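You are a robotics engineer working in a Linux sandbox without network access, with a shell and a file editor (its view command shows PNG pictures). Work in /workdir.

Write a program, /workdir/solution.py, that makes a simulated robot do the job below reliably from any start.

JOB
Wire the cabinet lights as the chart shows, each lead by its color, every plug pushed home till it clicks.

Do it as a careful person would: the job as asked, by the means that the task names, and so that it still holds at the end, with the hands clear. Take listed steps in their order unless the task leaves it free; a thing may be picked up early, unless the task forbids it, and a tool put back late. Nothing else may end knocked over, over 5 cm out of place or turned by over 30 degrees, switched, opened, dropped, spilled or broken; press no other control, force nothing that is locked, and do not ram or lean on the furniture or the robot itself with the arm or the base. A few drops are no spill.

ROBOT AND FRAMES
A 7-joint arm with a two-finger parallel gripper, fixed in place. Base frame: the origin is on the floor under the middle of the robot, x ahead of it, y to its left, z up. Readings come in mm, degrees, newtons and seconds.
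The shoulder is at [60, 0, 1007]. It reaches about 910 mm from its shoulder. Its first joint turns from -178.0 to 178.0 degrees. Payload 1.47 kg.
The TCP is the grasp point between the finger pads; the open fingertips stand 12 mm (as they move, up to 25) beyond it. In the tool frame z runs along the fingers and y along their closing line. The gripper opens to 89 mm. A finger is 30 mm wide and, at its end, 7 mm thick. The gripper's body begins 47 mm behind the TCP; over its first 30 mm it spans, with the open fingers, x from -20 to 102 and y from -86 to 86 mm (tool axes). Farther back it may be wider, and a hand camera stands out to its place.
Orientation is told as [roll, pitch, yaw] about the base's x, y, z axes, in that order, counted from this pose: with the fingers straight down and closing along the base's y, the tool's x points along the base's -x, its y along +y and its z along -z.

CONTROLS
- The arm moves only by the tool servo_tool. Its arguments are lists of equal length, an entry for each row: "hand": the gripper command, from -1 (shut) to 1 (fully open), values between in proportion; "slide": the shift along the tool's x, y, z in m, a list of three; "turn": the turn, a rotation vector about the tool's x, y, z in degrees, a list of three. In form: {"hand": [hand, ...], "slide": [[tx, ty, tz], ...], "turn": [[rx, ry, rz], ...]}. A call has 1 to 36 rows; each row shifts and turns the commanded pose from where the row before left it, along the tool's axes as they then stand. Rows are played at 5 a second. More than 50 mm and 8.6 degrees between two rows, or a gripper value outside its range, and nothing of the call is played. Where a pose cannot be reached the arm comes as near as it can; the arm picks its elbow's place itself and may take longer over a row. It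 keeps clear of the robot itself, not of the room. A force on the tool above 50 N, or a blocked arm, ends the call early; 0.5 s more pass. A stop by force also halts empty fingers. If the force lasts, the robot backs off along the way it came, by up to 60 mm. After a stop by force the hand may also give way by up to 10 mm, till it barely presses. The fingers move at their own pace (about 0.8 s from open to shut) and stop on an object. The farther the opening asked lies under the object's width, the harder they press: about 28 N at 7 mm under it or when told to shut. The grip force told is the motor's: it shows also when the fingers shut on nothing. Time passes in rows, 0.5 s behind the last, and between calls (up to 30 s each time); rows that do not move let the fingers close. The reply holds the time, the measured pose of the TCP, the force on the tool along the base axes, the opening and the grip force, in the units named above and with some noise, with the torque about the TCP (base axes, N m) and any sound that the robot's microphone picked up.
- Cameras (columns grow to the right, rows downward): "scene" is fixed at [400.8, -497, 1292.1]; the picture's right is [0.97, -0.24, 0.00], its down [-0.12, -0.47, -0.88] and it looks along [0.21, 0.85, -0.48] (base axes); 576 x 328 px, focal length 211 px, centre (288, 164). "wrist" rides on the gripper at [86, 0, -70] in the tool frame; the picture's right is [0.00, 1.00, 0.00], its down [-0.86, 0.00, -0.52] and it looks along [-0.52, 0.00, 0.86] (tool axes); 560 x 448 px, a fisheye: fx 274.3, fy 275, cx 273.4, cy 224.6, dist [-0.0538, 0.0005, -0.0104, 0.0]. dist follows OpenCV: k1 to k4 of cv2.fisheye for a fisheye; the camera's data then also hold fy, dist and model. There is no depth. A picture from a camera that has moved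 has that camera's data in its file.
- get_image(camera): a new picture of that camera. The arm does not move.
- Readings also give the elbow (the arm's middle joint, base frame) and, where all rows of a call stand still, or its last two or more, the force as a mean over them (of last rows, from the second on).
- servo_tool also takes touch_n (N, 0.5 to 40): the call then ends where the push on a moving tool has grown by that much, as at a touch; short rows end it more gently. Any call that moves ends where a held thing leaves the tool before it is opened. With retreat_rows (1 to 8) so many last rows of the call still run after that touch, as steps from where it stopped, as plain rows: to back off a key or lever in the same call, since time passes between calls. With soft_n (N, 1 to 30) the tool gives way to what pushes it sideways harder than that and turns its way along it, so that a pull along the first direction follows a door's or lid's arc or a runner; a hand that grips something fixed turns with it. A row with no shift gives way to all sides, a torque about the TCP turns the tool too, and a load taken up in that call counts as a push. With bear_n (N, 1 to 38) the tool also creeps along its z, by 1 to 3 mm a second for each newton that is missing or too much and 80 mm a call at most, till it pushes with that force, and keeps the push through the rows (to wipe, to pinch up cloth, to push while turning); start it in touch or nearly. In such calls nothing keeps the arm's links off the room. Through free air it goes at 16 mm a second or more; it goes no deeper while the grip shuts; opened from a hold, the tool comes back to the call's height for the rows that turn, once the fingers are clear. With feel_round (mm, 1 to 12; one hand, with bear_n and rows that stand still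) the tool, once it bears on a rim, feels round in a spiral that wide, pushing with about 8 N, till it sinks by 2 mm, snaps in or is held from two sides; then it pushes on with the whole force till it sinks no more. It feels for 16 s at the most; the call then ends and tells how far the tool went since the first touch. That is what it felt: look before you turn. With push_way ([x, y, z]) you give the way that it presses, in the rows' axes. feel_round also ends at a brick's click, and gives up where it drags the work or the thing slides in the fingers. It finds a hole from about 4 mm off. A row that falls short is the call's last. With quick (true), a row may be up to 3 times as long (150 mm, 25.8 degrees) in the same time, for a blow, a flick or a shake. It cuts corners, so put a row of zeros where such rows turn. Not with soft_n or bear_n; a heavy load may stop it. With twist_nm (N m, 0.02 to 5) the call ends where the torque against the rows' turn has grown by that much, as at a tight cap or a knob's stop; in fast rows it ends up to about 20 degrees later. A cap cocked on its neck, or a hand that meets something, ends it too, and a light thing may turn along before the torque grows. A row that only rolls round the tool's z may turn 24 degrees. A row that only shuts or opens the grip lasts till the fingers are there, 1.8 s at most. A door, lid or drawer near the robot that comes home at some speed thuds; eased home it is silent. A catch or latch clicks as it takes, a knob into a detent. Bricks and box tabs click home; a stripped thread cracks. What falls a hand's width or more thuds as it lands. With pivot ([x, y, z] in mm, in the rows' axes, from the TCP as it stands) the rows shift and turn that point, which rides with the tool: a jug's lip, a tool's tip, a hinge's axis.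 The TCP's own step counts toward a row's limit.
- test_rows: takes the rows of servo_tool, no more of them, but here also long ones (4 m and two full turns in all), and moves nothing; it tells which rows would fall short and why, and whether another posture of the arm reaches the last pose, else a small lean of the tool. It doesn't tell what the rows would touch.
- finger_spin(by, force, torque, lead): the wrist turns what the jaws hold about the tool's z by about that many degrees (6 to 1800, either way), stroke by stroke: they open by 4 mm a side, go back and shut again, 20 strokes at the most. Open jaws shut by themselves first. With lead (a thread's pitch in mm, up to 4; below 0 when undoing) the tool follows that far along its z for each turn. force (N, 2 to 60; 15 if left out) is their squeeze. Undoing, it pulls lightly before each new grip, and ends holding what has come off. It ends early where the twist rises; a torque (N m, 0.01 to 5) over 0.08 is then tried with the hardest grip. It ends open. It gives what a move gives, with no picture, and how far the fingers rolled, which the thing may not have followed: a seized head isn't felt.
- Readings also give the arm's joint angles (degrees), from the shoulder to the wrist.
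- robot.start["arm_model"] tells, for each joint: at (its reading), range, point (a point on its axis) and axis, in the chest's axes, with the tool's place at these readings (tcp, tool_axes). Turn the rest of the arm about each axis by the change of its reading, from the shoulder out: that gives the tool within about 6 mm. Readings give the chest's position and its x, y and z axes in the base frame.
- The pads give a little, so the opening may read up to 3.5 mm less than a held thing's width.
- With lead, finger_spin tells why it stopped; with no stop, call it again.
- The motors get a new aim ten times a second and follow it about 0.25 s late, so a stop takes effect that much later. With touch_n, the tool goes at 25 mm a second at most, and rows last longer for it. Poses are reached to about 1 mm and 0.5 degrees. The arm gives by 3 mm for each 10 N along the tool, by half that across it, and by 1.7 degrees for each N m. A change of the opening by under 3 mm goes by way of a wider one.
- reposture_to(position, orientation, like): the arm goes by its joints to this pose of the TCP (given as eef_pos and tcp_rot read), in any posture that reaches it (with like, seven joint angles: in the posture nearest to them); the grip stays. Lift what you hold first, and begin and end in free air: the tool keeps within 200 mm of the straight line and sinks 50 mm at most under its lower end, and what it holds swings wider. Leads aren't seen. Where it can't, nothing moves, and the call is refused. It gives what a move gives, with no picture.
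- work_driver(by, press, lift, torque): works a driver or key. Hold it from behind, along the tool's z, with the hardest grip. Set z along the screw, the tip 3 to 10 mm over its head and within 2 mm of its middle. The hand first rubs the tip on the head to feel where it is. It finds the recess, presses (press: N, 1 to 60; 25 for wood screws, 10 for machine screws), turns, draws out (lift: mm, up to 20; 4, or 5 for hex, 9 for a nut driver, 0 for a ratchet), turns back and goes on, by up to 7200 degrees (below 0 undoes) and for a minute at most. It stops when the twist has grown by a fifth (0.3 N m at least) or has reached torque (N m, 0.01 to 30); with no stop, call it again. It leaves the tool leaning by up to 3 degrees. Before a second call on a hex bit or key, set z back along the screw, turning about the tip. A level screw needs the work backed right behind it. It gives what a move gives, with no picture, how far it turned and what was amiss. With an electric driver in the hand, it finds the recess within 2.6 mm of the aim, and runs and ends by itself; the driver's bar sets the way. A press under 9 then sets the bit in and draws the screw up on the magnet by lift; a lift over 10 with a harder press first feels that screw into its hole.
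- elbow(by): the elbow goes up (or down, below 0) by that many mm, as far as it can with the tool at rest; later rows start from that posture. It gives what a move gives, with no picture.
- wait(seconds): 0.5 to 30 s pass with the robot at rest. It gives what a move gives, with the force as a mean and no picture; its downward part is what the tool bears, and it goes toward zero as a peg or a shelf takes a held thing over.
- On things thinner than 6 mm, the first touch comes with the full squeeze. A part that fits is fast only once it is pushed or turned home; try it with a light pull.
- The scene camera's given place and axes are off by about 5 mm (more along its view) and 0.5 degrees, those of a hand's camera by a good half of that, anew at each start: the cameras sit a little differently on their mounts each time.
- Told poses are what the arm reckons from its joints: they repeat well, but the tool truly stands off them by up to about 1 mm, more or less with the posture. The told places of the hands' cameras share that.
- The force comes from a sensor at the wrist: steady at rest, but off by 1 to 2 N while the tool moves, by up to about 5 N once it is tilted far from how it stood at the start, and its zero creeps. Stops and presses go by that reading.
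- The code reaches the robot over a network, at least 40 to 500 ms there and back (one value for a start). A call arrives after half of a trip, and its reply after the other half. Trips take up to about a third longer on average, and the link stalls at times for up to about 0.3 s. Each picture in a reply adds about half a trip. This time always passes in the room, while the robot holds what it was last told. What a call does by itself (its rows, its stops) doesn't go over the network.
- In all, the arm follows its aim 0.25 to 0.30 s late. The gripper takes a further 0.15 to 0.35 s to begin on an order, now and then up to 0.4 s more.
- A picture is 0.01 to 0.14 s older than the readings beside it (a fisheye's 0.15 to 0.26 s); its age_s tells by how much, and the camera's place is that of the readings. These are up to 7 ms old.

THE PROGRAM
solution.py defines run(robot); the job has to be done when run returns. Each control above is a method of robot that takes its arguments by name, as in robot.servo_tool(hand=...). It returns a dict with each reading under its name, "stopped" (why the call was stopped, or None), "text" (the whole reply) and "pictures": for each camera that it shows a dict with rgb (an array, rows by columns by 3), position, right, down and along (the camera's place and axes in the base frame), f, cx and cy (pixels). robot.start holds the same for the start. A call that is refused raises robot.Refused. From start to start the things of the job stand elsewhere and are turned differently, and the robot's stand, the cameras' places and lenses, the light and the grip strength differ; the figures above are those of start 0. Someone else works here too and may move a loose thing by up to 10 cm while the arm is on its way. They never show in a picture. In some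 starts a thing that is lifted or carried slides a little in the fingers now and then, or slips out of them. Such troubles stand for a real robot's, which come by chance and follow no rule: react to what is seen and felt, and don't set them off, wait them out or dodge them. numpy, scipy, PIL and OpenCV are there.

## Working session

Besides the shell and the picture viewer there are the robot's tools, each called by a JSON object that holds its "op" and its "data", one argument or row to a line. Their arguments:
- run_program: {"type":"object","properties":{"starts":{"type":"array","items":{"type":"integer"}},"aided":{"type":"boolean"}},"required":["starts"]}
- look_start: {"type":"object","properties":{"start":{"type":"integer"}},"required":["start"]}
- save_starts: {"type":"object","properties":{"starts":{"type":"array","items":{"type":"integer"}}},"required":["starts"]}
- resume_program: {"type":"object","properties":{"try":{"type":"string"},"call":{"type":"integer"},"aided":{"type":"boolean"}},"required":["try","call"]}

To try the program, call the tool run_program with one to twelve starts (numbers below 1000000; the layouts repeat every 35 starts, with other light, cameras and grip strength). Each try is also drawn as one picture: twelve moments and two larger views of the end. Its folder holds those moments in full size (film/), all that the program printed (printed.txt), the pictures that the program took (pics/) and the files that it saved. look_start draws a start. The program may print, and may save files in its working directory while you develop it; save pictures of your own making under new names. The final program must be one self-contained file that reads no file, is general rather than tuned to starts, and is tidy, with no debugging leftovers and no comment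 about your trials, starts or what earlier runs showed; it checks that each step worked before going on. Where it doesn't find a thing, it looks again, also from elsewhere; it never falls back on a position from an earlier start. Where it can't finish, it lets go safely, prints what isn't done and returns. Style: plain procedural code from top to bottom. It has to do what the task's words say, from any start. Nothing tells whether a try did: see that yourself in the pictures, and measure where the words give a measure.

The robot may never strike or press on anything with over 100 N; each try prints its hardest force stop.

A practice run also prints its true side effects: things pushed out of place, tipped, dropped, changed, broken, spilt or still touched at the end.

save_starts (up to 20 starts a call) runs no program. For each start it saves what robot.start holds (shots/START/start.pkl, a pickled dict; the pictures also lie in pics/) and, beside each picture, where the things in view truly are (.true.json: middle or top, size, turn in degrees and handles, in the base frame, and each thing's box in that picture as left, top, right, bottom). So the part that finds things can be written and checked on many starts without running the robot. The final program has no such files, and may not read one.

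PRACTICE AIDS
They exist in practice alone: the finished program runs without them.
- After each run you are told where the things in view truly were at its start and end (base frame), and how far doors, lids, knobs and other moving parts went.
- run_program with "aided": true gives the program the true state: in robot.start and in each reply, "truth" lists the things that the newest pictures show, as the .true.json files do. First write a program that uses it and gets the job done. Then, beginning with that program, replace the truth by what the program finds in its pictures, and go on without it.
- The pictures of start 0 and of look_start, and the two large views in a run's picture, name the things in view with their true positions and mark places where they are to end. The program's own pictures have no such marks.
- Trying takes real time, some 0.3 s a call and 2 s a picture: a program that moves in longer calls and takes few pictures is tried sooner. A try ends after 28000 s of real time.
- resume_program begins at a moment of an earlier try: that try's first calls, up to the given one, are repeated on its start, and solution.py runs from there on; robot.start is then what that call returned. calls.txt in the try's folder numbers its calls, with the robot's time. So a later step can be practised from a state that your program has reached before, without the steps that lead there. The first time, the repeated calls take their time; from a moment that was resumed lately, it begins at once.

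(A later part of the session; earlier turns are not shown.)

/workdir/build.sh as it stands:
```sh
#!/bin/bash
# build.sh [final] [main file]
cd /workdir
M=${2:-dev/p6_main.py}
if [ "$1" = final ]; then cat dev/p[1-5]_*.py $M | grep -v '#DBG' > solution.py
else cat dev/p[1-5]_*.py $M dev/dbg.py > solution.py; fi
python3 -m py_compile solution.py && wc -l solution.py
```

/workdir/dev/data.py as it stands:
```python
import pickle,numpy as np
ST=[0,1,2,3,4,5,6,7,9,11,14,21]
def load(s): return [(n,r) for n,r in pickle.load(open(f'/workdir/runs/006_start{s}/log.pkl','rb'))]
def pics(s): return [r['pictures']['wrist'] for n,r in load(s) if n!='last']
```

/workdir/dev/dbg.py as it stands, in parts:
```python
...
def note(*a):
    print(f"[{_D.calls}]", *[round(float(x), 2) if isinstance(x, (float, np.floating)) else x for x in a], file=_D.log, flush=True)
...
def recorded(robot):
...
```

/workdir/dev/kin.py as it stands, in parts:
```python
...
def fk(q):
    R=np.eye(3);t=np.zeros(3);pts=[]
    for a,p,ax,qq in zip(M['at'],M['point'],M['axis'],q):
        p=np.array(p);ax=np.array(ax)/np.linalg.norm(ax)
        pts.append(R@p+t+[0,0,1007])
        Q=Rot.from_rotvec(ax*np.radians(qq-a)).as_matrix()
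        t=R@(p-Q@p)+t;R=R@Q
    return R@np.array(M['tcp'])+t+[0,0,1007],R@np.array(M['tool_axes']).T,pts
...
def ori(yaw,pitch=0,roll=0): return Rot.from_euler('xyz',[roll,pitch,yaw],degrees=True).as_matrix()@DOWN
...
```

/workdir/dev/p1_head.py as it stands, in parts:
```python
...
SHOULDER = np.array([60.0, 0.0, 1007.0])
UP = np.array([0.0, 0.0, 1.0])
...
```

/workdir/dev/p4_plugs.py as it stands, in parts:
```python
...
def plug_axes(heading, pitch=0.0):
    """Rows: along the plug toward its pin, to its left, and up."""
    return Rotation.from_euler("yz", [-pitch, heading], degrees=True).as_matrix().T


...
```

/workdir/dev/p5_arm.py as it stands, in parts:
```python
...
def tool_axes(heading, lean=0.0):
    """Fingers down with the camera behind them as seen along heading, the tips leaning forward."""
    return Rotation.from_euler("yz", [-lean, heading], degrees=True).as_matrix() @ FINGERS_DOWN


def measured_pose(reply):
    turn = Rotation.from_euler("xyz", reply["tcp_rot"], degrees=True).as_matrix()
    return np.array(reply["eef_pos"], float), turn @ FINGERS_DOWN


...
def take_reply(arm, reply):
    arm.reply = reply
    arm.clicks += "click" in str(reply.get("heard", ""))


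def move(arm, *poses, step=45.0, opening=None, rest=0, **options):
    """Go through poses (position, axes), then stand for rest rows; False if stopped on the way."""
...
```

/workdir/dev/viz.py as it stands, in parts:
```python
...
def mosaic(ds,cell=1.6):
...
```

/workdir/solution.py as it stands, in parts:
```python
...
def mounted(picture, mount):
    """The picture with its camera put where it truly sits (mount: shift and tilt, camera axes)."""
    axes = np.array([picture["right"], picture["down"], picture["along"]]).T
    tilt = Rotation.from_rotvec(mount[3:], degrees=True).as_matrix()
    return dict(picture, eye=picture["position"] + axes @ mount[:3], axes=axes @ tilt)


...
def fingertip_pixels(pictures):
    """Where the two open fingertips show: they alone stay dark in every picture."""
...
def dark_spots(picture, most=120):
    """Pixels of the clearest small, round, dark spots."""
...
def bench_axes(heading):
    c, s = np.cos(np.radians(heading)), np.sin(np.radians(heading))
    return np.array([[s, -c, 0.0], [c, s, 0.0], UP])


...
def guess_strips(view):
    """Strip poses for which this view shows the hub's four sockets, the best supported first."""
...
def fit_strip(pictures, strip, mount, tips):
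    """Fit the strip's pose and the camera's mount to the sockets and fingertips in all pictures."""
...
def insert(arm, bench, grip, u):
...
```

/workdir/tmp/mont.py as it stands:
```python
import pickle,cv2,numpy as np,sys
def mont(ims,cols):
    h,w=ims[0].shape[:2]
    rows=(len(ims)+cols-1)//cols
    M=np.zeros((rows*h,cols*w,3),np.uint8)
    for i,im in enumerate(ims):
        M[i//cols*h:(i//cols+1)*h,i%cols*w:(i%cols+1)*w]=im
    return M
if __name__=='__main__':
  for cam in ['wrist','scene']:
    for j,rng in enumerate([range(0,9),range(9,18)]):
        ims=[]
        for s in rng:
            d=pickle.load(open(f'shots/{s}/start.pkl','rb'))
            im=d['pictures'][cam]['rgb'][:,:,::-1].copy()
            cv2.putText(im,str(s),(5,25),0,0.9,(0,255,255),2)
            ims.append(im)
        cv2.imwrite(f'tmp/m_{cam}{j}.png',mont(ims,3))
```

```bash
cd /workdir && cat dev/e2.py dev/e3.py; sed -n 1,60p runs/006_start0/solution.py | cut -c1-200; cat runs/007_start0/printed.txt | head; tail -5 runs/007_start0/calls.txt | cut -c1-300; ls -la runs/007_start0
```

```text
def hand_for(w): return w / 89 * 2 - 1
def wait(s=0.5):
    S.last = S.robot.wait(seconds=s); print('wait', brief(S.last))
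def run(robot):
    init(robot)
    move(W(-100, 560, 850), ori(45), hand=hand_for(14))
    wait(); wait(); wait(1)
    for k in range(3): move(step=10)
    for k in range(3):
        S.last = robot.servo_tool(hand=[S.hand], slide=[[0,0,0]], turn=[[0,0,0]]); print('zero', brief(S.last))
    for k in range(4):
        S.last = robot.servo_tool(hand=[S.hand], slide=[[0,0.0005,0]], turn=[[0,0,0]]); print('half', brief(S.last))
    for w, pitch in [(14, 0), (30, 0), (0,0), (14, -10), (14, -20)]:
        move(W(-100, 560, 778), ori(45, pitch), hand=hand_for(w), rest=5); look('w%d' % w)
        r = move(W(-100, 560, 755), ori(45, pitch), step=2, touch_n=3); print(r['text'] if w==0 else '')
        wait()
    move(W(-100, 560, 820), ori(45, -10), hand=hand_for(34))
    # red plug
    a = np.radians(61); ax = np.array([np.cos(a), np.sin(a), 0])
    c = np.array([308, 597, 747.])
    R = ori(61, -10)
    off = np.array([-18., 0, 21.5])  # plug centre in tool
    off = R.T @ (ax * 8.5 + np.array([0,0,-21.5]))
    print('off', off)
    p = c - R @ off
    move(p + [0, 0, 40], R, rest=2); look('above')
    move(p, R, step=10, rest=2); look('down')
    move(p, R, hand=-1, rest=5); look('shut')
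    move(p + [0, 0, 40], R, step=10, rest=2); look('lift')
    R = ori(45, -10)
    sock = W(-240, 685, 774)
    p = sock - EV * 23 - R @ off
    move(p - EV * 15 + [0,0,10], R, step=20, rest=2); look('pre')
    move(p - EV * 4, R, step=5, rest=2); look('pre')
    for k in range(14):
        S.last = robot.servo_tool(hand=[-1]*3, slide=[(R.T @ EV * 0.0015).tolist(),[0,0,0],[0,0,0]], turn=[[0,0,0]]*3); print('push', brief(S.last), S.last.get('sound'), [k for k in S.last if 'sound' in k or 'hear' in k])
        if k in (3, 6): look('push')
        if UV(S.last['wrist_force'])[1] < -25: break
    print(S.last['text']); look('end')
    move(hand=hand_for(26), rest=4); look('open')
    move(pose(S.last)[0] + [0, 0, 40], step=10); look('up')
def hand_for(w): return w / 89 * 2 - 1
def fan(az, r, z, pitch):
    a = np.radians(az)
    return np.array([60 + r * np.cos(a), r * np.sin(a), z]), ori(az - 12, pitch)
def run(robot):
    init(robot)
    for az in [75, 50, 25]:
        move(*fan(az, 470, 900, -18), rest=2); look('strip')
    for az in [15, 45, 75]:
        move(*fan(az, 450, 950, 0), rest=2); look('plugs')
    for u in [-170, 50, 280]:
        az = 45 - np.degrees(np.arctan2(u - 42, 540))
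        move(W(u, 570, 840), ori(min(45, az - 10), -15), rest=2); look('close')
    move(W(0, 480, 820), ori(35, 0), rest=2); look('fingers')
    move(W(0, 480, 820), ori(35, 0), hand=hand_for(30), rest=5); look('fingers30')
    S.log.append(('last', S.last)); pickle.dump(S.log, open('log.pkl', 'wb'))
import numpy as np, cv2, pickle, json
from scipy.spatial.transform import Rotation as Rot
DOWN = np.diag([-1., 1., -1.])
EU = np.array([1, -1, 0]) / 2 ** .5
EV = np.array([1, 1, 0]) / 2 ** .5
EZ = np.array([0, 0, 1.])
def W(u, v, z): return u * EU + v * EV + z * EZ
def UV(p): return np.array([np.dot(p, EU), np.dot(p, EV), p[2]])
def ori(yaw, pitch=0, roll=0):
    return Rot.from_euler('xyz', [roll, pitch, yaw], degrees=True).as_matrix() @ DOWN
def pose(r):
    return np.array(r['eef_pos'], float), Rot.from_euler('xyz', r['tcp_rot'], degrees=True).as_matrix() @ DOWN
class S: pass
def init(robot):
    S.robot = robot; S.last = robot.start; S.hand = 1.0; S.log = []
def rows_to(p0, R0, p1, R1, step, turn=8.0):
    rv = Rot.from_matrix(R0.T @ R1).as_rotvec()
    n = int(max(1, np.ceil(np.linalg.norm(p1 - p0) / step), np.ceil(np.degrees(np.linalg.norm(rv)) / turn)))
    sl, tu = [], []
    for i in range(n):
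        R = R0 @ Rot.from_rotvec(rv * i / n).as_matrix()
        sl.append((R.T @ (p1 - p0) / n / 1000).tolist()); tu.append(np.degrees(rv / n).tolist())
    return sl, tu
def brief(r):
    return f"t={r['time_s']} uvz={np.round(UV(r['eef_pos']),1)} rot={r['tcp_rot']} F={np.round(UV(r['wrist_force']),1)} M={r['moment']} w={r['gripper_width']} gf={r['gripper_force']} stop={r['stopped'
def move(p=None, R=None, hand=None, step=40, rest=0, **kw):
    p0, R0 = pose(S.last)
    if p is None: p = p0
    if R is None: R = R0
    if hand is not None: S.hand = hand
    sl, tu = rows_to(p0, R0, p, R, step)
    sl += [[0, 0, 0]] * rest; tu += [[0, 0, 0]] * rest
    for i in range(0, len(sl), 36):
        S.last = S.robot.servo_tool(hand=[S.hand] * len(sl[i:i + 36]), slide=sl[i:i + 36], turn=tu[i:i + 36], **kw)
    print('move', np.round(UV(p), 1), '->', brief(S.last))
    return S.last
def look(name, cam='wrist'):
    r = S.robot.get_image(camera=cam)
    S.log.append((name, r))
    pickle.dump(S.log, open('log.pkl', 'wb'))
    return r['pictures'][cam]
def hand_for(w): return w / 89 * 2 - 1
def fan(az, r, z, pitch):
    a = np.radians(az)
    return np.array([60 + r * np.cos(a), r * np.sin(a), z]), ori(az - 12, pitch)
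def run(robot):
    init(robot)
    for az in [75, 50, 25]:
        move(*fan(az, 470, 900, -18), rest=2); look('strip')
    for az in [15, 45, 75]:
        move(*fan(az, 450, 950, 0), rest=2); look('plugs')
    for u in [-170, 50, 280]:
        az = 45 - np.degrees(np.arctan2(u - 42, 540))
        move(W(u, 570, 840), ori(min(45, az - 10), -15), rest=2); look('close')
    move(W(0, 480, 820), ori(35, 0), rest=2); look('fingers')
    move(W(0, 480, 820), ori(35, 0), hand=hand_for(30), rest=5); look('fingers30')
    S.log.append(('last', S.last)); pickle.dump(S.log, open('log.pkl', 'wb'))
173 303.9 s get_image
174 307.1 s servo_tool
175 307.2 s get_image
176 310.1 s servo_tool
177 310.2 s get_image
total 21668
drwxr-xr-x  4 agent agent     4096 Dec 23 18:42 .
drwxr-xr-x 18 agent agent     4096 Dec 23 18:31 ..
-rw-r--r--  1 agent agent     3830 Jan  1  1970 calls.txt
drwxr-xr-x  2 agent agent     4096 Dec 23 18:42 film
-rw-r--r--  1 agent agent  1655980 Jan  1  1970 film.png
-rw-r--r--  1 agent agent    18225 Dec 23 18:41 log.txt
drwxr-xr-x  2 agent agent     4096 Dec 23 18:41 pics
-rw-r--r--  1 agent agent        0 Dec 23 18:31 printed.txt
-rw-r--r--  1 agent agent    26689 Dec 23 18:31 solution.py
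-rw-r--r--  1 agent agent 20449451 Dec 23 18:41 views.pkl
```

```bash
cd /workdir && sed -n 55,72p runs/005_start0/printed.txt | cut -c1-420; python3 dev/viz.py v runs/007_start0 before,in 0,200 190,150,370,330 1.5; nproc; free -g | head -2
```

```text
push t=57.8 uvz=[-239.4  650.8  795.3] rot=[0.0, -9.9, 44.7] F=[ 0.  -0.8 -0.4] M=[0.11, -0.09, -0.01] w=14.0 gf=27.4 stop=None pics=[] None []
push t=59.0 uvz=[-239.2  652.4  795.3] rot=[0.0, -9.9, 44.7] F=[ 0.1 -0.4 -0.4] M=[0.07, -0.03, -0.01] w=14.0 gf=27.8 stop=None pics=[] None []
push t=60.2 uvz=[-240.4  654.4  795.2] rot=[0.0, -9.9, 44.7] F=[ 0.1 -0.5 -0.4] M=[0.06, -0.04, -0.01] w=14.0 gf=28.0 stop=None pics=[] None []
push t=61.5 uvz=[-240.3  654.8  795.1] rot=[-0.1, -9.8, 44.7] F=[ 0.5 -3.3  0.7] M=[0.06, -0.07, -0.02] w=14.0 gf=27.5 stop=None pics=[] None []
push t=62.9 uvz=[-240.2  654.7  795.3] rot=[-0.1, -9.6, 44.7] F=[ 0.8 -6.4  2. ] M=[0.07, -0.03, -0.02] w=14.0 gf=28.4 stop=None pics=[] None []
push t=64.1 uvz=[-240.3  655.   795.6] rot=[-0.1, -9.5, 44.7] F=[ 1.7 -9.1  2.9] M=[0.02, -0.06, -0.06] w=14.0 gf=27.9 stop=None pics=[] None []
push t=65.4 uvz=[-240.4  655.6  795.7] rot=[-0.2, -9.4, 44.7] F=[  2.9 -12.9   5.3] M=[-0.06, 0.0, -0.08] w=14.0 gf=28.1 stop=None pics=[] None []
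push t=66.8 uvz=[-240.4  655.9  795.9] rot=[-0.2, -9.2, 44.7] F=[  3.7 -16.1   6.2] M=[-0.07, 0.04, -0.09] w=14.0 gf=27.8 stop=None pics=[] None []
push t=68.0 uvz=[-240.6  656.2  796.2] rot=[-0.3, -9.1, 44.7] F=[  3.9 -18.9   6.8] M=[-0.13, 0.04, -0.11] w=14.0 gf=27.9 stop=None pics=[] None []
push t=69.3 uvz=[-240.8  656.1  796.5] rot=[-0.3, -9.0, 44.7] F=[  5.  -21.1   8.2] M=[-0.15, 0.05, -0.14] w=14.0 gf=28.1 stop=None pics=[] None []
push t=70.5 uvz=[-240.4  663.5  797.1] rot=[-0.1, -9.7, 44.7] F=[  2.3 -10.    5.1] M=[-0.01, -0.05, -0.05] w=14.0 gf=28.4 stop=None pics=[] None ['heard']
push t=71.8 uvz=[-240.4  663.7  797.2] rot=[-0.2, -9.4, 44.8] F=[  3.5 -14.    7. ] M=[-0.09, 0.03, -0.06] w=14.0 gf=27.9 stop=None pics=[] None []
push t=73.0 uvz=[-240.5  663.8  797.2] rot=[-0.3, -9.3, 44.7] F=[  4.8 -16.4   7.9] M=[-0.12, 0.06, -0.07] w=14.0 gf=27.3 stop=None pics=[] None []
push t=74.2 uvz=[-240.5  663.9  797.3] rot=[-0.3, -9.1, 44.8] F=[  5.4 -19.7   8.7] M=[-0.13, 0.06, -0.09] w=14.0 gf=28.6 stop=None pics=[] None []
time_s: 74.2
eef_pos: [299.4, 639.5, 797.3]
tcp_rot: [-0.3, -9.1, 44.8]
wrist_force: [-10.1, -17.8, 8.7]
2
               total        used        free      shared  buff/cache   available
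Mem:               3           0           3           0           0           3
```

View /workdir/tmp/show.png

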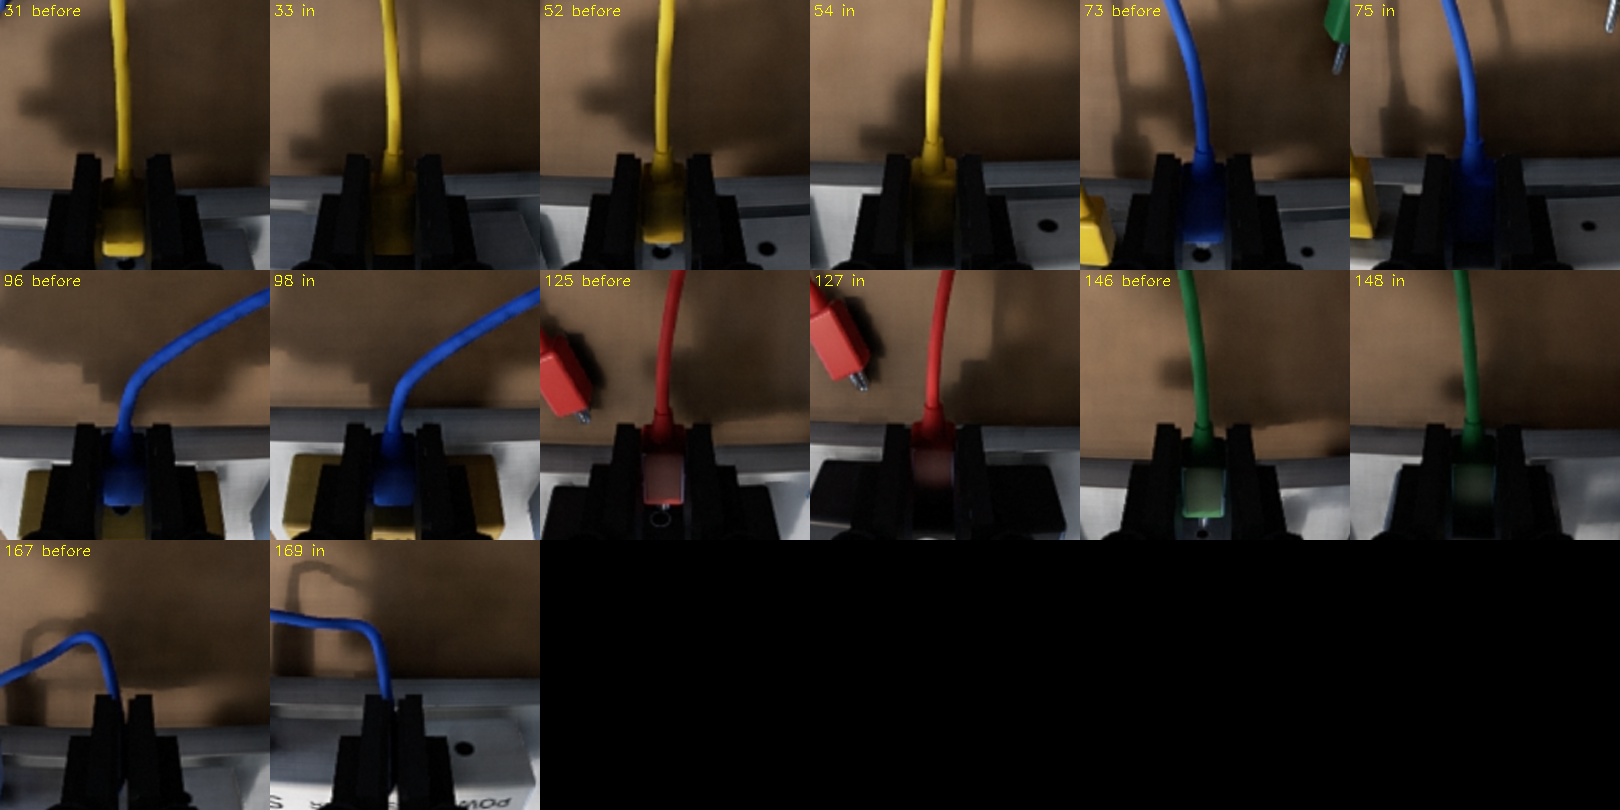

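```bash
cd /workdir && ls -la --time-style=full-iso runs/006_start*/log.pkl runs/006_start*/solution.py | awk '{print $7,$9}' | sort; cat > tmp/lay.py <<'E'
import json,numpy as np,cv2,sys
sys.path.insert(0,'tmp'); sys.path.insert(0,'dev')
from mont import mont
from data import *
from viz import *
ims=[]
for s in ST:
    P=pics(s)
    for p in P: p['spots']=dark_spots(p)
    tips=fingertip_pixels(P[:6]); V=[mounted(p,np.zeros(6)) for p in P[:9]]
    for p,v in zip(P,V): v['spots']=p['spots']
    for strip in [g for v in V[:3] for g in guess_strips(v)[:2]]:
        strip,mount,seen=fit_strip(V,strip,np.zeros(6),tips)
        if len(set(seen))>=6: break
    bench=SimpleNamespace(origin=strip[:3],heading=strip[3],axes=bench_axes(strip[3]))
    ims.append(mosaic([dict(view=mounted(p,mount),bench=bench,last=dict(gripper_width=89),call=s) for p in P[3:6]]))
cv2.imwrite('tmp/show.png',mont(ims,3))
E
python3 tmp/lay.py
```

```text
18:19:33.113327104 runs/006_start6/solution.py
18:19:33.904274263 runs/006_start14/solution.py
18:19:34.950614562 runs/006_start9/solution.py
18:19:36.145517053 runs/006_start1/solution.py
18:20:01.332943105 runs/006_start11/solution.py
18:20:06.383363270 runs/006_start21/solution.py
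18:20:07.100370989 runs/006_start7/solution.py
18:20:09.175847772 runs/006_start3/solution.py
18:20:17.876653655 runs/006_start6/log.pkl
18:20:21.048258573 runs/006_start1/log.pkl
18:20:24.740653983 runs/006_start9/log.pkl
18:20:27.676654124 runs/006_start14/log.pkl
18:20:32.948681876 runs/006_start4/solution.py
18:20:36.380988750 runs/006_start5/solution.py
18:20:36.763305630 runs/006_start2/solution.py
18:20:40.042570756 runs/006_start0/solution.py
18:20:50.848655231 runs/006_start11/log.pkl
18:20:51.608655268 runs/006_start21/log.pkl
18:20:52.016655287 runs/006_start7/log.pkl
18:20:55.120655436 runs/006_start3/log.pkl
18:21:13.576656318 runs/006_start4/log.pkl
18:21:16.328656450 runs/006_start5/log.pkl
18:21:19.732656612 runs/006_start0/log.pkl
18:21:21.896656716 runs/006_start2/log.pkl
```

View /workdir/tmp/show.png

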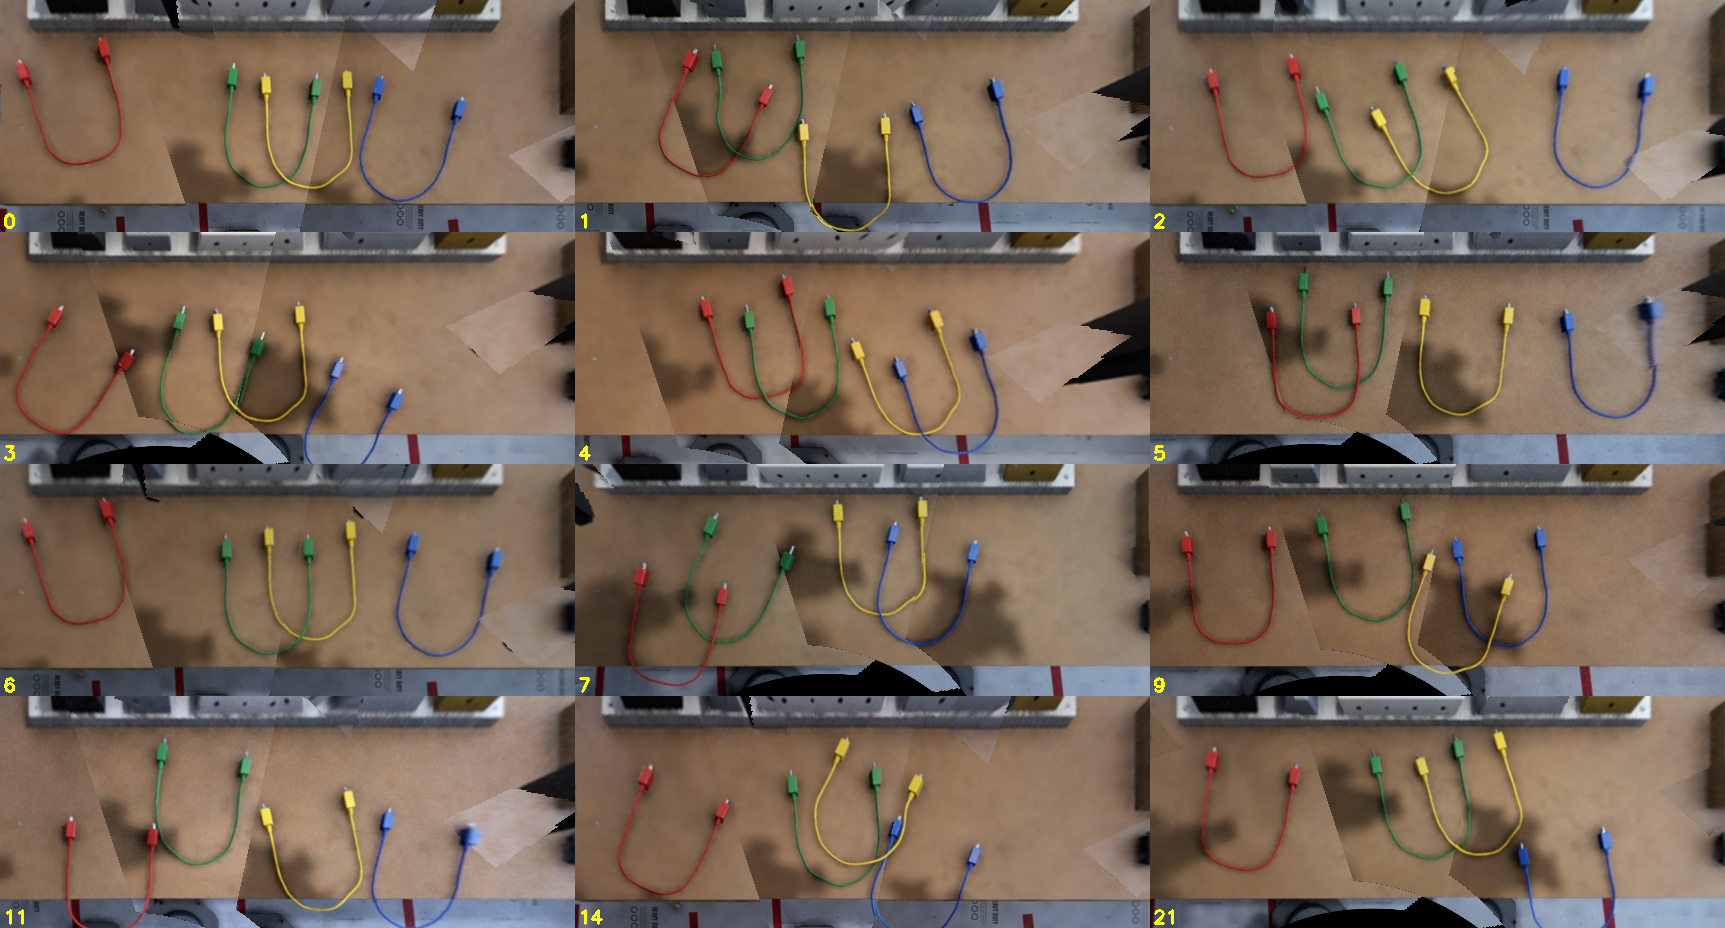

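```bash
cd /workdir && cat dev/kin.py; python3 -c "
import pickle
d=pickle.load(open('shots/0/start.pkl','rb'))
m=d['arm_model']
print(type(m)); 
import json
print(json.dumps(m,default=lambda x:x.tolist())[:2000])
for s in range(35):
    d=pickle.load(open(f'shots/{s}/start.pkl','rb')); print(s,d['eef_pos'],d['tcp_rot'],d['joint angles'],d['chest position'], d['pictures']['scene']['position'].round())
"
```

```text
import numpy as np, pickle
from scipy.spatial.transform import Rotation as Rot
from scipy.optimize import least_squares
d=pickle.load(open('/workdir/shots/0/start.pkl','rb')); M=d['arm_model']
def fk(q):
    R=np.eye(3);t=np.zeros(3);pts=[]
    for a,p,ax,qq in zip(M['at'],M['point'],M['axis'],q):
        p=np.array(p);ax=np.array(ax)/np.linalg.norm(ax)
        pts.append(R@p+t+[0,0,1007])
        Q=Rot.from_rotvec(ax*np.radians(qq-a)).as_matrix()
        t=R@(p-Q@p)+t;R=R@Q
    return R@np.array(M['tcp'])+t+[0,0,1007],R@np.array(M['tool_axes']).T,pts
DOWN=np.diag([-1.,1,-1])
def ori(yaw,pitch=0,roll=0): return Rot.from_euler('xyz',[roll,pitch,yaw],degrees=True).as_matrix()@DOWN
def W(u,v,z): return np.array([(u+v)/2**.5,(v-u)/2**.5,z])
def ik(p,R,j3):
    az=np.degrees(np.arctan2(p[1],p[0]-60))
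    def full(x): return np.r_[x[:2],j3,x[2:]]
    def f(x):
        a,b,_=fk(full(x)); return np.r_[a-p,Rot.from_matrix(b@R.T).as_rotvec()*200]
    s=least_squares(f,[az,30,70,0,70,-180]); return full(s.x),s.cost
if __name__=='__main__':
  np.set_printoptions(suppress=True,precision=0,linewidth=150)
  for u,v in [(-240,670),(-30,670),(90,670),(195,670),(400,680),(100,500)]:
    for pitch in [0,-15]:
      for j3 in [-60,-30,0,30,60]:
        q,c=ik(W(u,v,795),ori(45,pitch),j3); print(u,v,pitch,q,round(c),fk(q)[2][3])
<class 'dict'>
{"at": [82.17, -12.37, 0.71, 114.76, 0.15, 77.62, -97.14], "range": [[-175.0, 175.0], [-116.0, 118.0], [-175.0, 175.0], [-3.0, 181.0], [-175.0, 175.0], [-95.0, 178.0], [-175.0, 175.0]], "point": [[60.0, 0.0, 0.0], [60.0, 0.0, 0.0], [51.4, -62.2, 286.2], [57.8, -11.3, 297.4], [101.4, 337.1, 299.7], [101.4, 337.1, 299.7], [110.9, 412.5, 202.6]], "axis": [[0.0, 0.0, 1.0], [-0.9907, 0.1362, 0.0], [-0.0292, -0.2122, 0.9768], [-0.9922, 0.1243, -0.0026], [0.122, 0.9691, -0.2145], [-0.9922, 0.1248, -0.0001], [0.0001, -0.0002, -1.0]], "slides": [false, false, false, false, false, false, false], "tcp": [110.9, 412.5, 52.8], "tool_axes": [[-1.0, 0.0005, -0.0001], [0.0005, 1.0, -0.0002], [0.0001, -0.0002, -1.0]]}
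0 [110.9, 412.6, 1059.8] [0.0, 0.0, 0.0] [82.2, -12.4, 0.7, 114.8, 0.1, 77.6, -97.1] [-0.1, -0.1, 1007.1] [ 401. -497. 1292.]
1 [384.6, 370.8, 1054.7] [0.0, 0.1, -0.1] [48.1, 2.6, 0.7, 99.5, 0.0, 78.0, -131.1] [-0.1, 0.1, 1007.2] [  51. -497. 1452.]
2 [131.3, 428.0, 1011.1] [0.0, -0.1, 0.1] [79.9, -8.3, 0.6, 118.7, 0.0, 69.5, -99.5] [-0.0, 0.1, 1006.9] [ 221.  649. 1451.]
3 [489.6, -72.3, 1010.7] [0.1, -0.1, 0.1] [90.9, -60.9, -66.2, 113.6, -53.7, 97.2, -146.9] [-0.1, 0.1, 1006.9] [ 400. -641. 1284.]
4 [395.3, 358.7, 1102.3] [0.0, 0.0, 0.0] [45.7, 3.0, 1.3, 91.1, -0.1, 85.8, -133.0] [0.1, -0.0, 1007.0] [  50.  647. 1292.]
5 [151.4, 415.9, 1018.2] [0.0, 0.0, 0.0] [77.2, -10.0, 0.3, 119.2, 0.1, 70.8, -102.5] [-0.1, -0.1, 1007.0] [  51. -647. 1292.]
6 [383.1, 33.7, 1065.4] [0.0, 0.0, 0.0] [79.1, -53.5, -45.3, 125.8, -35.1, 96.4, -136.3] [0.0, 0.2, 1007.0] [  50.  498. 1451.]
7 [385.9, 67.2, 1088.6] [-0.1, 0.1, 0.1] [78.8, -45.6, -43.0, 121.2, -29.2, 95.0, -137.1] [0.0, -0.1, 1007.1] [ 221.  498. 1451.]
8 [220.9, 457.7, 1065.7] [0.0, 0.0, 0.0] [68.7, 1.2, 1.9, 99.4, 0.0, 79.5, -109.4] [0.1, -0.0, 1007.0] [ 399. -497. 1292.]
9 [428.3, 175.3, 1065.9] [0.0, -0.1, 0.0] [78.5, -20.8, -44.3, 114.8, -14.6, 80.6, -141.6] [-0.1, -0.1, 1006.9] [ 398. -498. 1452.]
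10 [395.7, 181.9, 1028.4] [0.0, 0.0, 0.0] [66.6, -22.8, -32.3, 125.5, -12.4, 74.4, -140.3] [0.1, -0.1, 1007.0] [ 398. -648. 1451.]
11 [430.8, -38.5, 1046.5] [0.0, -0.1, 0.0] [74.4, -49.4, -54.7, 121.5, -38.4, 91.9, -149.8] [0.1, 0.1, 1007.0] [ 220.  498. 1291.]
12 [442.8, 217.0, 1093.3] [0.0, 0.0, 0.0] [40.1, -7.5, -9.7, 104.3, -1.3, 83.1, -149.4] [0.1, -0.0, 1007.1] [  52.  499. 1451.]
13 [326.7, 420.6, 1062.5] [-0.1, 0.0, 0.0] [56.3, 3.7, 1.4, 96.8, -0.2, 79.5, -122.2] [0.1, -0.1, 1006.9] [ 221. -498. 1451.]
14 [448.6, 28.1, 1081.9] [0.1, 0.0, 0.0] [82.3, -40.1, -54.7, 113.6, -31.7, 92.0, -146.2] [0.1, -0.1, 1007.0] [ 222. -497. 1293.]
15 [132.3, 374.7, 1049.0] [0.0, 0.1, 0.0] [79.2, -18.9, -0.2, 122.6, 0.0, 76.4, -100.9] [-0.0, 0.1, 1007.1] [ 399.  499. 1450.]
16 [397.5, 356.5, 1048.2] [0.0, 0.0, 0.0] [46.4, 2.2, 0.2, 101.0, 0.0, 76.8, -133.4] [0.1, -0.0, 1006.8] [ 219. -647. 1292.]
17 [312.2, 290.7, 1024.1] [0.0, 0.0, 0.0] [47.9, -18.1, 1.0, 125.9, 0.3, 72.2, -131.2] [-0.1, 0.0, 1006.9] [ 400. -647. 1292.]
18 [240.8, 436.6, 1107.0] [0.0, 0.0, 0.0] [67.1, -0.6, 0.4, 94.6, 0.0, 86.0, -112.5] [0.1, -0.1, 1006.9] [ 222. -648. 1452.]
19 [39.0, 461.2, 1110.8] [0.0, 0.0, 0.1] [91.9, -2.6, 0.7, 96.3, 0.0, 86.4, -87.5] [-0.0, 0.1, 1007.1] [ 399.  648. 1451.]
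20 [89.5, 398.1, 1092.7] [0.0, 0.0, 0.1] [85.3, -15.2, 0.4, 112.0, 0.1, 83.2, -94.4] [-0.2, 0.0, 1006.8] [ 399. -497. 1292.]
21 [436.2, 308.1, 1048.8] [0.0, 0.0, 0.0] [37.1, 1.3, 2.2, 102.0, 0.0, 76.7, -140.7] [-0.1, 0.1, 1006.9] [ 221.  499. 1291.]
22 [393.6, 272.0, 1103.5] [0.0, 0.0, 0.0] [39.1, -9.0, 0.1, 104.2, 0.0, 84.7, -140.9] [-0.2, 0.0, 1007.0] [ 222. -497. 1292.]
23 [408.1, 219.1, 1030.0] [0.0, -0.1, 0.1] [54.2, -14.0, -19.7, 120.3, -4.9, 72.9, -143.7] [-0.0, 0.2, 1006.9] [  51.  648. 1291.]
24 [357.8, 115.2, 1115.7] [0.0, 0.0, 0.0] [68.3, -37.2, -30.9, 119.3, -18.1, 93.6, -138.4] [-0.1, 0.0, 1007.0] [ 222. -497. 1293.]
25 [314.4, 425.7, 1019.7] [0.0, 0.0, 0.0] [58.6, 3.4, 0.5, 104.2, 0.0, 72.3, -120.8] [0.0, 0.1, 1007.0] [ 402. -648. 1452.]
26 [113.3, 447.6, 1030.5] [0.0, 0.1, -0.1] [82.2, -5.4, 0.9, 112.4, 0.2, 73.0, -96.9] [-0.2, -0.1, 1007.1] [ 220.  649. 1451.]
27 [373.8, 116.2, 1043.5] [0.0, 0.0, 0.0] [70.6, -38.0, -37.4, 129.8, -22.1, 82.6, -137.4] [0.0, -0.0, 1007.1] [ 220.  500. 1450.]
28 [408.7, 343.8, 1039.9] [0.0, 0.0, 0.0] [43.0, 2.0, 1.6, 102.7, -0.1, 75.3, -135.4] [-0.1, 0.0, 1007.1] [ 222. -647. 1452.]
29 [78.9, 401.0, 1085.6] [0.0, 0.0, 0.0] [87.0, -14.9, 0.3, 112.9, 0.1, 81.9, -92.8] [-0.1, -0.0, 1007.1] [ 219.  648. 1291.]
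30 [279.8, 260.8, 1032.8] [-0.1, 0.0, 0.0] [49.2, -26.8, 0.6, 131.6, 0.2, 75.3, -130.3] [-0.1, -0.1, 1007.0] [  50.  648. 1291.]
31 [276.3, 287.2, 1071.2] [0.0, 0.0, -0.1] [52.3, -23.2, 0.6, 122.5, 0.2, 80.6, -127.1] [-0.1, 0.0, 1007.0] [  52.  648. 1292.]
32 [177.6, 419.5, 1006.0] [0.0, 0.0, 0.0] [72.6, -7.8, 1.6, 119.0, 0.2, 68.8, -105.9] [0.1, 0.0, 1006.9] [ 399.  648. 1291.]
33 [391.2, -17.6, 1079.6] [0.0, 0.0, -0.1] [81.2, -59.9, -46.8, 121.2, -40.6, 104.2, -138.8] [-0.0, 0.1, 1007.0] [  53.  500. 1292.]
34 [390.4, -32.0, 1074.3] [0.0, 0.1, 0.0] [65.6, -49.6, -45.0, 123.5, -32.7, 95.3, -150.7] [0.1, -0.0, 1006.9] [  50.  498. 1451.]
```

```bash
cd /workdir && cat > dev/e4.py <<'E'
def W(u,v,z): return np.array([(u+v)/2**.5,(v-u)/2**.5,z])
def run(robot):
    robot = recorded(robot)
    position, axes = measured_pose(robot.start)
    arm = SimpleNamespace(robot=robot, reply=robot.start, position=position, axes=axes, hand=1.0, mount=np.zeros(6), clicks=0)
    def J(tag):
        p,a=measured_pose(arm.reply)
        note(tag, np.round(arm.reply["joint angles"]), np.round(arm.reply["elbow"]), "err", p-arm.position, np.degrees(Rotation.from_matrix(a.T @ arm.axes).magnitude()))
    for lean in (0, 20, 40):
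        position = SHOULDER + 470 * plug_axes(50)[0] - 30 * UP
        move(arm, (position, tool_axes(20, lean)), rest=1); J("before")
        try:
            take_reply(arm, robot.reposture_to(position=position.tolist(), orientation=[0, -lean, 50], like=[50-25, 10, 30, 105, 150, -(65-lean), 0]))
            arm.position, arm.axes = measured_pose(arm.reply); J("flipped")
            break
        except robot.Refused as e:
            note("refused", lean, e)
    for u,v,z,h,lean in [(-200,520,930,60,0),(50,520,930,45,0),(350,520,930,20,0),(400,540,820,45,0),(400,540,820,-45,0),(400,540,820,120,0),(400,540,820,45,15),(440,560,850,45,15),(500,540,850,45,20),(0,540,820,45,3),(0,400,800,45,3),(0,400,800,-45,3),(0,400,800,135,3),(-300,540,820,45,3),(-300,540,820,135,3),(-300,400,820,45,3),(0,520,930,45,0)]:
        move(arm, (W(u,v,z), tool_axes(h,lean)), rest=2); J(str((u,v,z,h,lean)))
E
./build.sh dbg dev/e4.py
```

```text
447 solution.py
```

{"op": "run_program", "data": {
  "starts": [0],
  "aided": true
}}

```text
start 0: the program ran to its end; ended at 55 s after 19 calls; force stops 0; side effects: none; picture: runs/008_start0/film.png
truly, at the start (base frame, mm): red lead middle [200.0, 539.0, 743.0]; red plug middle [193.0, 662.0, 747.0], turned -29.0 degrees; red plug middle [308.0, 597.0, 747.0], turned -29.0 degrees; green lead middle [382.0, 306.0, 743.0]; green plug middle [425.0, 423.0, 747.0], turned -52.0 degrees; green plug middle [506.0, 319.0, 747.0], turned -52.0 degrees; yellow lead middle [432.0, 254.0, 744.0]; yellow plug middle [451.0, 376.0, 747.0], turned -42.0 degrees; yellow plug middle [549.0, 287.0, 747.0], turned -42.0 degrees; blue lead middle [520.0, 137.0, 743.0]; blue plug middle [577.0, 246.0, 747.0], turned -60.0 degrees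; blue plug middle [643.0, 131.0, 747.0], turned -60.0 degrees
truly, at the end (base frame, mm): red lead middle [200.0, 539.0, 743.0]; red plug middle [193.0, 662.0, 747.0], turned -29.0 degrees; red plug middle [308.0, 597.0, 747.0], turned -29.0 degrees; green lead middle [382.0, 306.0, 743.0]; green plug middle [425.0, 423.0, 747.0], turned -52.0 degrees; green plug middle [506.0, 319.0, 747.0], turned -52.0 degrees; yellow lead middle [432.0, 254.0, 744.0]; yellow plug middle [451.0, 376.0, 747.0], turned -42.0 degrees; yellow plug middle [549.0, 287.0, 747.0], turned -42.0 degrees; blue lead middle [520.0, 137.0, 743.0]; blue plug middle [577.0, 246.0, 747.0], turned -60.0 degrees; blue plug middle [643.0, 131.0, 747.0], turned -60.0 degrees
```

```bash
cd /workdir && grep -v '  \. servo' runs/008_start0/log.txt | cut -c1-330; grep -c reach runs/008_start0/log.txt;  grep reach runs/008_start0/log.txt | cut -c1-400
```

```text
[1] before [  67.   -0.  -18.  116.    0.   65. -150.] [  93.   39. 1300.] err [ 0.4 -1.   0.6] 0.14
[2]   . repos 0  t=7.8 [362.1 359.8 977. ] [0.0, 0.0, 50.1] F [ 0.4 -0.1  0. ] w 88.9 0.0 j 47 19 
[2] flipped [ 23.  37.  47.  75. 153. -79.  19.] [ 233.  116. 1219.] err [0. 0. 0.] 0.0
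[3] (-200, 520, 930, 60, 0) [ 56.  56.  46.  49. 143. -86.  29.] [ 176.  240. 1139.] err [-0.5  0.2 -0.7] 0.1
[4] (50, 520, 930, 45, 0) [ 17.  40.  47.  79. 151. -73.  20.] [ 254.  101. 1209.] err [-0.4  0.1 -0.3] 0.2
[5] (350, 520, 930, 20, 0) [  8.  66.  41.  25. 143. -94.   2.] [ 336.   74. 1090.] err [-20.3  18.3   0.6] 2.44
[6] (400, 540, 820, 45, 0) [  8.  68.  42.  24. 141. -92.  -3.] [ 339.   73. 1080.] err [-61.8  36.7  89.9] 17.92
[7] (400, 540, 820, -45, 0) [  8.  65.  35.  29. 148. -89.  86.] [ 338.   67. 1090.] err [-62.3  37.1  89.4] 17.72
[8] (400, 540, 820, 120, 0) [  4.  68.  54.  30. 130. -92. -74.] [ 339.   64. 1088.] err [-61.9  36.9  89.6] 17.72
[9] (400, 540, 820, 45, 15) [-11.  43.  44.  74. 148. -58.   6.] [ 289.   -9. 1197.] err [-62.2  36.6  89.8] 17.83
[10] (440, 560, 850, 45, 15) [ -9.  51.  45.  55. 146. -69.  -1.] [ 314.   -3. 1163.] err [-68.8  24.6  90.4] 17.73
[11] (500, 540, 850, 45, 20) [-21.  47.  48.  64. 149. -62.  -7.] [ 296.  -51. 1181.] err [-87.3  18.9  91.3] 17.99
[12] (0, 540, 820, 45, 3) [ 42.  66.  42.  27. 139. -87.  32.] [ 250.  215. 1088.] err [69.2 46.5 91.6] 18.08
[13] (0, 400, 800, 45, 3) [ 25.  30.  43.  99. 150. -56.  53.] [ 208.  110. 1240.] err [45.5 81.2 82.2] 18.0
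[14] (0, 400, 800, -45, 3) [ 42.  30.  22.  93. 162. -59. 133.] [ 188.  140. 1237.] err [45.3 81.8 83. ] 18.21
[15] (0, 400, 800, 135, 3) [ 11.  42.  66.  98. 137. -64. -29.] [ 259.   86. 1211.] err [45.6 81.7 83.2] 18.02
[16] (-300, 540, 820, 45, 3) [ 56.  70.  52.  26. 129. -88.   2.] [ 186.  260. 1078.] err [151.8 -72.3  75.6] 29.52
[17] (-300, 540, 820, 135, 3) [ 52.  74.  79.  28. 105. -93. -32.] [ 194.  257. 1076.] err [151.2 -73.   76.8] 23.69
[18] (-300, 400, 820, 45, 3) [ 42.  46.  61.  88. 130. -70.  90.] [ 201.  186. 1191.] err [119.7 -25.6  66.8] 23.69
[19] (0, 520, 930, 45, 0) [-20.  36.  83.  95. 142. -78.  46.] [ 243.  -11. 1241.] err [  38.2 -136.5   72.9] 23.66
5
[5]   . servo 9  t=14.3 [594.9 138.5 930.6] [0.1, -0.4, 22.4] F [-0.3 -0.7  0. ] w 88.9 0.1 j 41 2 {'out of reach, approached as far as the arm can': 'row 7 (row 7: joint 6 at its end (1 is at the shoulder); short by 28.0 mm and 2.0 degrees)'}
[6]   . servo 6  t=15.2 [602.9 135.7 909.9] [-0.3, -0.8, 27.1] F [-0.4 -0.1  0.1] w 88.9 0.0 j 42 -3 {'out of reach, approached as far as the arm can': 'row 1 (row 1: joint 6 at its end (1 is at the shoulder); short by 8.0 mm and 2.0 degrees)'}
[12]   . servo 14  t=32.8 [451.  428.3 911.6] [-0.4, -6.5, 27.3] F [-0.2 -0.7 -0.1] w 88.9 0.0 j 42 32 {'out of reach, approached as far as the arm can': 'row 11 (row 11: the arm is stretched; short by 30.0 mm and 1.0 degrees)'}
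[16]   . servo 14  t=46.6 [321.5 521.7 895.6] [-2.9, -5.3, 74.5] F [-0.4 -0.4 -0.2] w 88.9 0.3 j 52 2 {'out of reach, approached as far as the arm can': 'row 6 (row 6: the arm is stretched; short by 7.0 mm and 2.0 degrees)'}
[17]   . servo 14  t=48.5 [320.9 521.  896.8] [-4.1, -3.5, 111.9] F [-0.6 -0.6 -0.4] w 88.9 0.1 j 79 -32 {'out of reach, approached as far as the arm can': 'row 6 (row 6: joint 6 at its end (1 is at the shoulder); short by 2.0 mm and 8.0 degrees)'}
```

View /workdir/runs/008_start0/film.png

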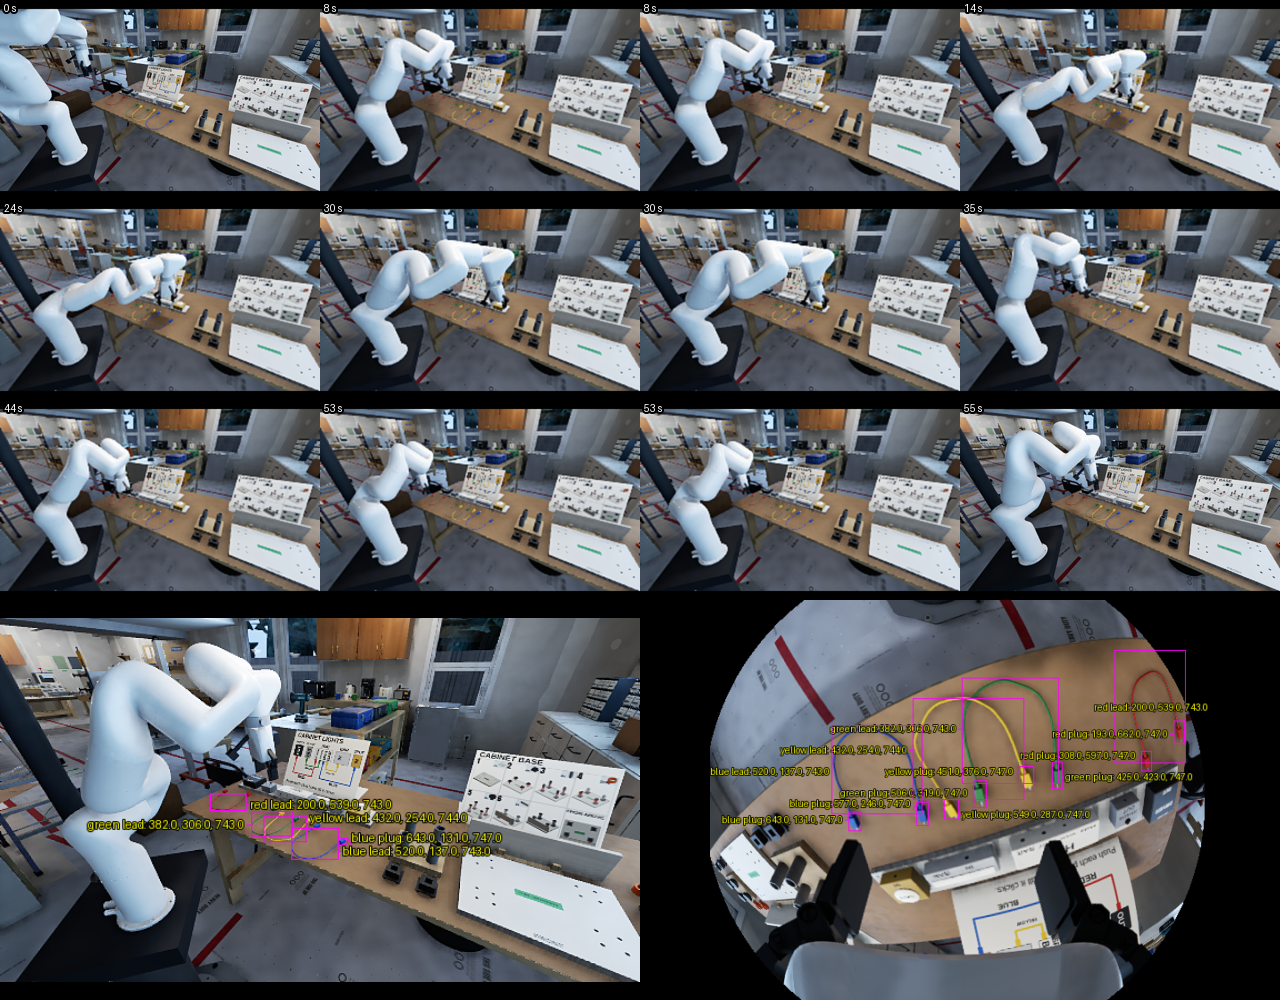

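```bash
cd /workdir && cat > tmp/reach.py <<'E'
import json,numpy as np,sys
sys.path.insert(0,'dev')
from kin import *
S=np.array([60,0,1007.])
def stretch(p,R):
    z=R[:,2];P=p-247*z-S;n=P-z*(P@z);return np.linalg.norm(P-76*n/np.linalg.norm(n))
q=np.array(M['at'],float)
for j4 in [0,10,20,30,40,50,60]:
    q[3]=j4;_,_,pts=fk(q);print(j4,round(np.linalg.norm(pts[4]-S)),end='; ')
print()
for hu in (-20,80,130,180):
  for hv in (585,635,685):
    p=W(hu+320,hv-18,797);d=45-np.degrees(np.arctan2(p[1],p[0]-60))
    print(hu,hv,round(d),[round(stretch(p,ori(45,-l))) for l in (3,10,15,20)],'side10',[round(stretch(p,ori(45,-l,-10))) for l in (3,10,15)],[round(stretch(p,ori(45,-l,10))) for l in (3,10,15)])
for s in range(35):
    T={}
    for cam in ['scene','wrist']:
        for t in json.load(open(f'shots/{s}/pics/000_{cam}.true.json'))['things']:
            T[(t['name'],tuple(t['centre']))]=t
    out=[]
    for (n,c),t in T.items():
        if n=='wiring chart': out.append(f"chart {(c[0]-c[1])/2**.5:.0f},{(c[0]+c[1])/2**.5:.0f}")
        if n.endswith('plug'):
            h=(t['yaw']+90-45+90)%180-90+45; p=np.array(c)+[0,0,22]
            st=[round(stretch(p,ori(h,-l))) for l in (3,15)]
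            d=h-np.degrees(np.arctan2(p[1],p[0]-60))
            if st[0]>610 or (n[0] in 'yb' and d<-15) or (n[0] in 'rg' and d>15): out.append(f"{n[0]} d={d:.0f} {st}")
    print(s,sum(n=='blue plug' for n,c in T),out)
E
python3 tmp/reach.py
```

```text
0 636; 10 645; 20 649; 30 648; 40 642; 50 631; 60 615; 
-20 585 26 [498, 472, 454, 437] side10 [480, 454, 437] [519, 493, 476]
-20 635 24 [543, 516, 498, 481] side10 [526, 500, 482] [562, 536, 518]
-20 685 22 [589, 562, 543, 526] side10 [573, 547, 529] [607, 580, 562]
80 585 34 [549, 525, 509, 494] side10 [526, 502, 486] [575, 552, 536]
80 635 32 [591, 566, 549, 534] side10 [569, 545, 528] [615, 591, 574]
80 685 30 [633, 608, 591, 575] side10 [613, 588, 571] [656, 631, 614]
130 585 38 [579, 556, 541, 526] side10 [554, 531, 516] [607, 585, 569]
130 635 35 [619, 595, 579, 564] side10 [595, 572, 556] [645, 622, 606]
130 685 33 [660, 635, 619, 604] side10 [637, 613, 597] [685, 661, 645]
180 585 41 [611, 589, 575, 561] side10 [584, 562, 548] [641, 620, 605]
180 635 39 [649, 627, 611, 597] side10 [623, 601, 586] [678, 655, 640]
180 685 36 [689, 665, 649, 635] side10 [664, 641, 626] [716, 692, 677]
0 2 []
1 2 ['chart 73,903']
2 2 ['g d=24 [478, 435]']
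3 2 []
4 2 ['r d=23 [460, 416]', 'g d=24 [443, 399]']
5 0 []
6 2 []
7 2 []
8 2 ['g d=26 [471, 428]']
9 2 []
10 2 []
11 2 []
12 2 ['y d=-36 [462, 423]', 'y d=-23 [389, 345]']
13 2 ['g d=30 [395, 354]', 'g d=42 [475, 440]', 'b d=74 [671, 660]']
14 2 ['y d=-25 [507, 463]']
15 2 ['y d=-19 [473, 428]']
16 2 ['b d=43 [622, 587]']
17 1 ['g d=22 [441, 396]']
18 0 ['r d=17 [422, 376]', 'g d=24 [460, 416]']
19 2 []
20 2 ['y d=-30 [420, 379]', 'y d=-15 [367, 320]', 'b d=-19 [479, 434]']
21 2 ['g d=20 [416, 371]', 'chart -40,815']
22 2 ['b d=23 [615, 570]']
23 2 []
24 2 ['b d=27 [613, 571]']
25 0 ['g d=16 [420, 374]']
26 2 ['y d=-20 [417, 372]']
27 2 ['b d=28 [652, 609]']
28 2 ['g d=22 [403, 358]', 'chart 138,890']
29 2 ['y d=-38 [491, 454]', 'y d=-26 [418, 375]']
30 2 ['g d=26 [360, 318]', 'g d=38 [431, 394]', 'b d=50 [629, 598]']
31 2 []
32 2 ['g d=17 [511, 465]']
33 2 ['r d=22 [457, 413]', 'g d=20 [465, 420]', 'b d=30 [662, 620]']
34 2 ['y d=-27 [449, 406]']
```

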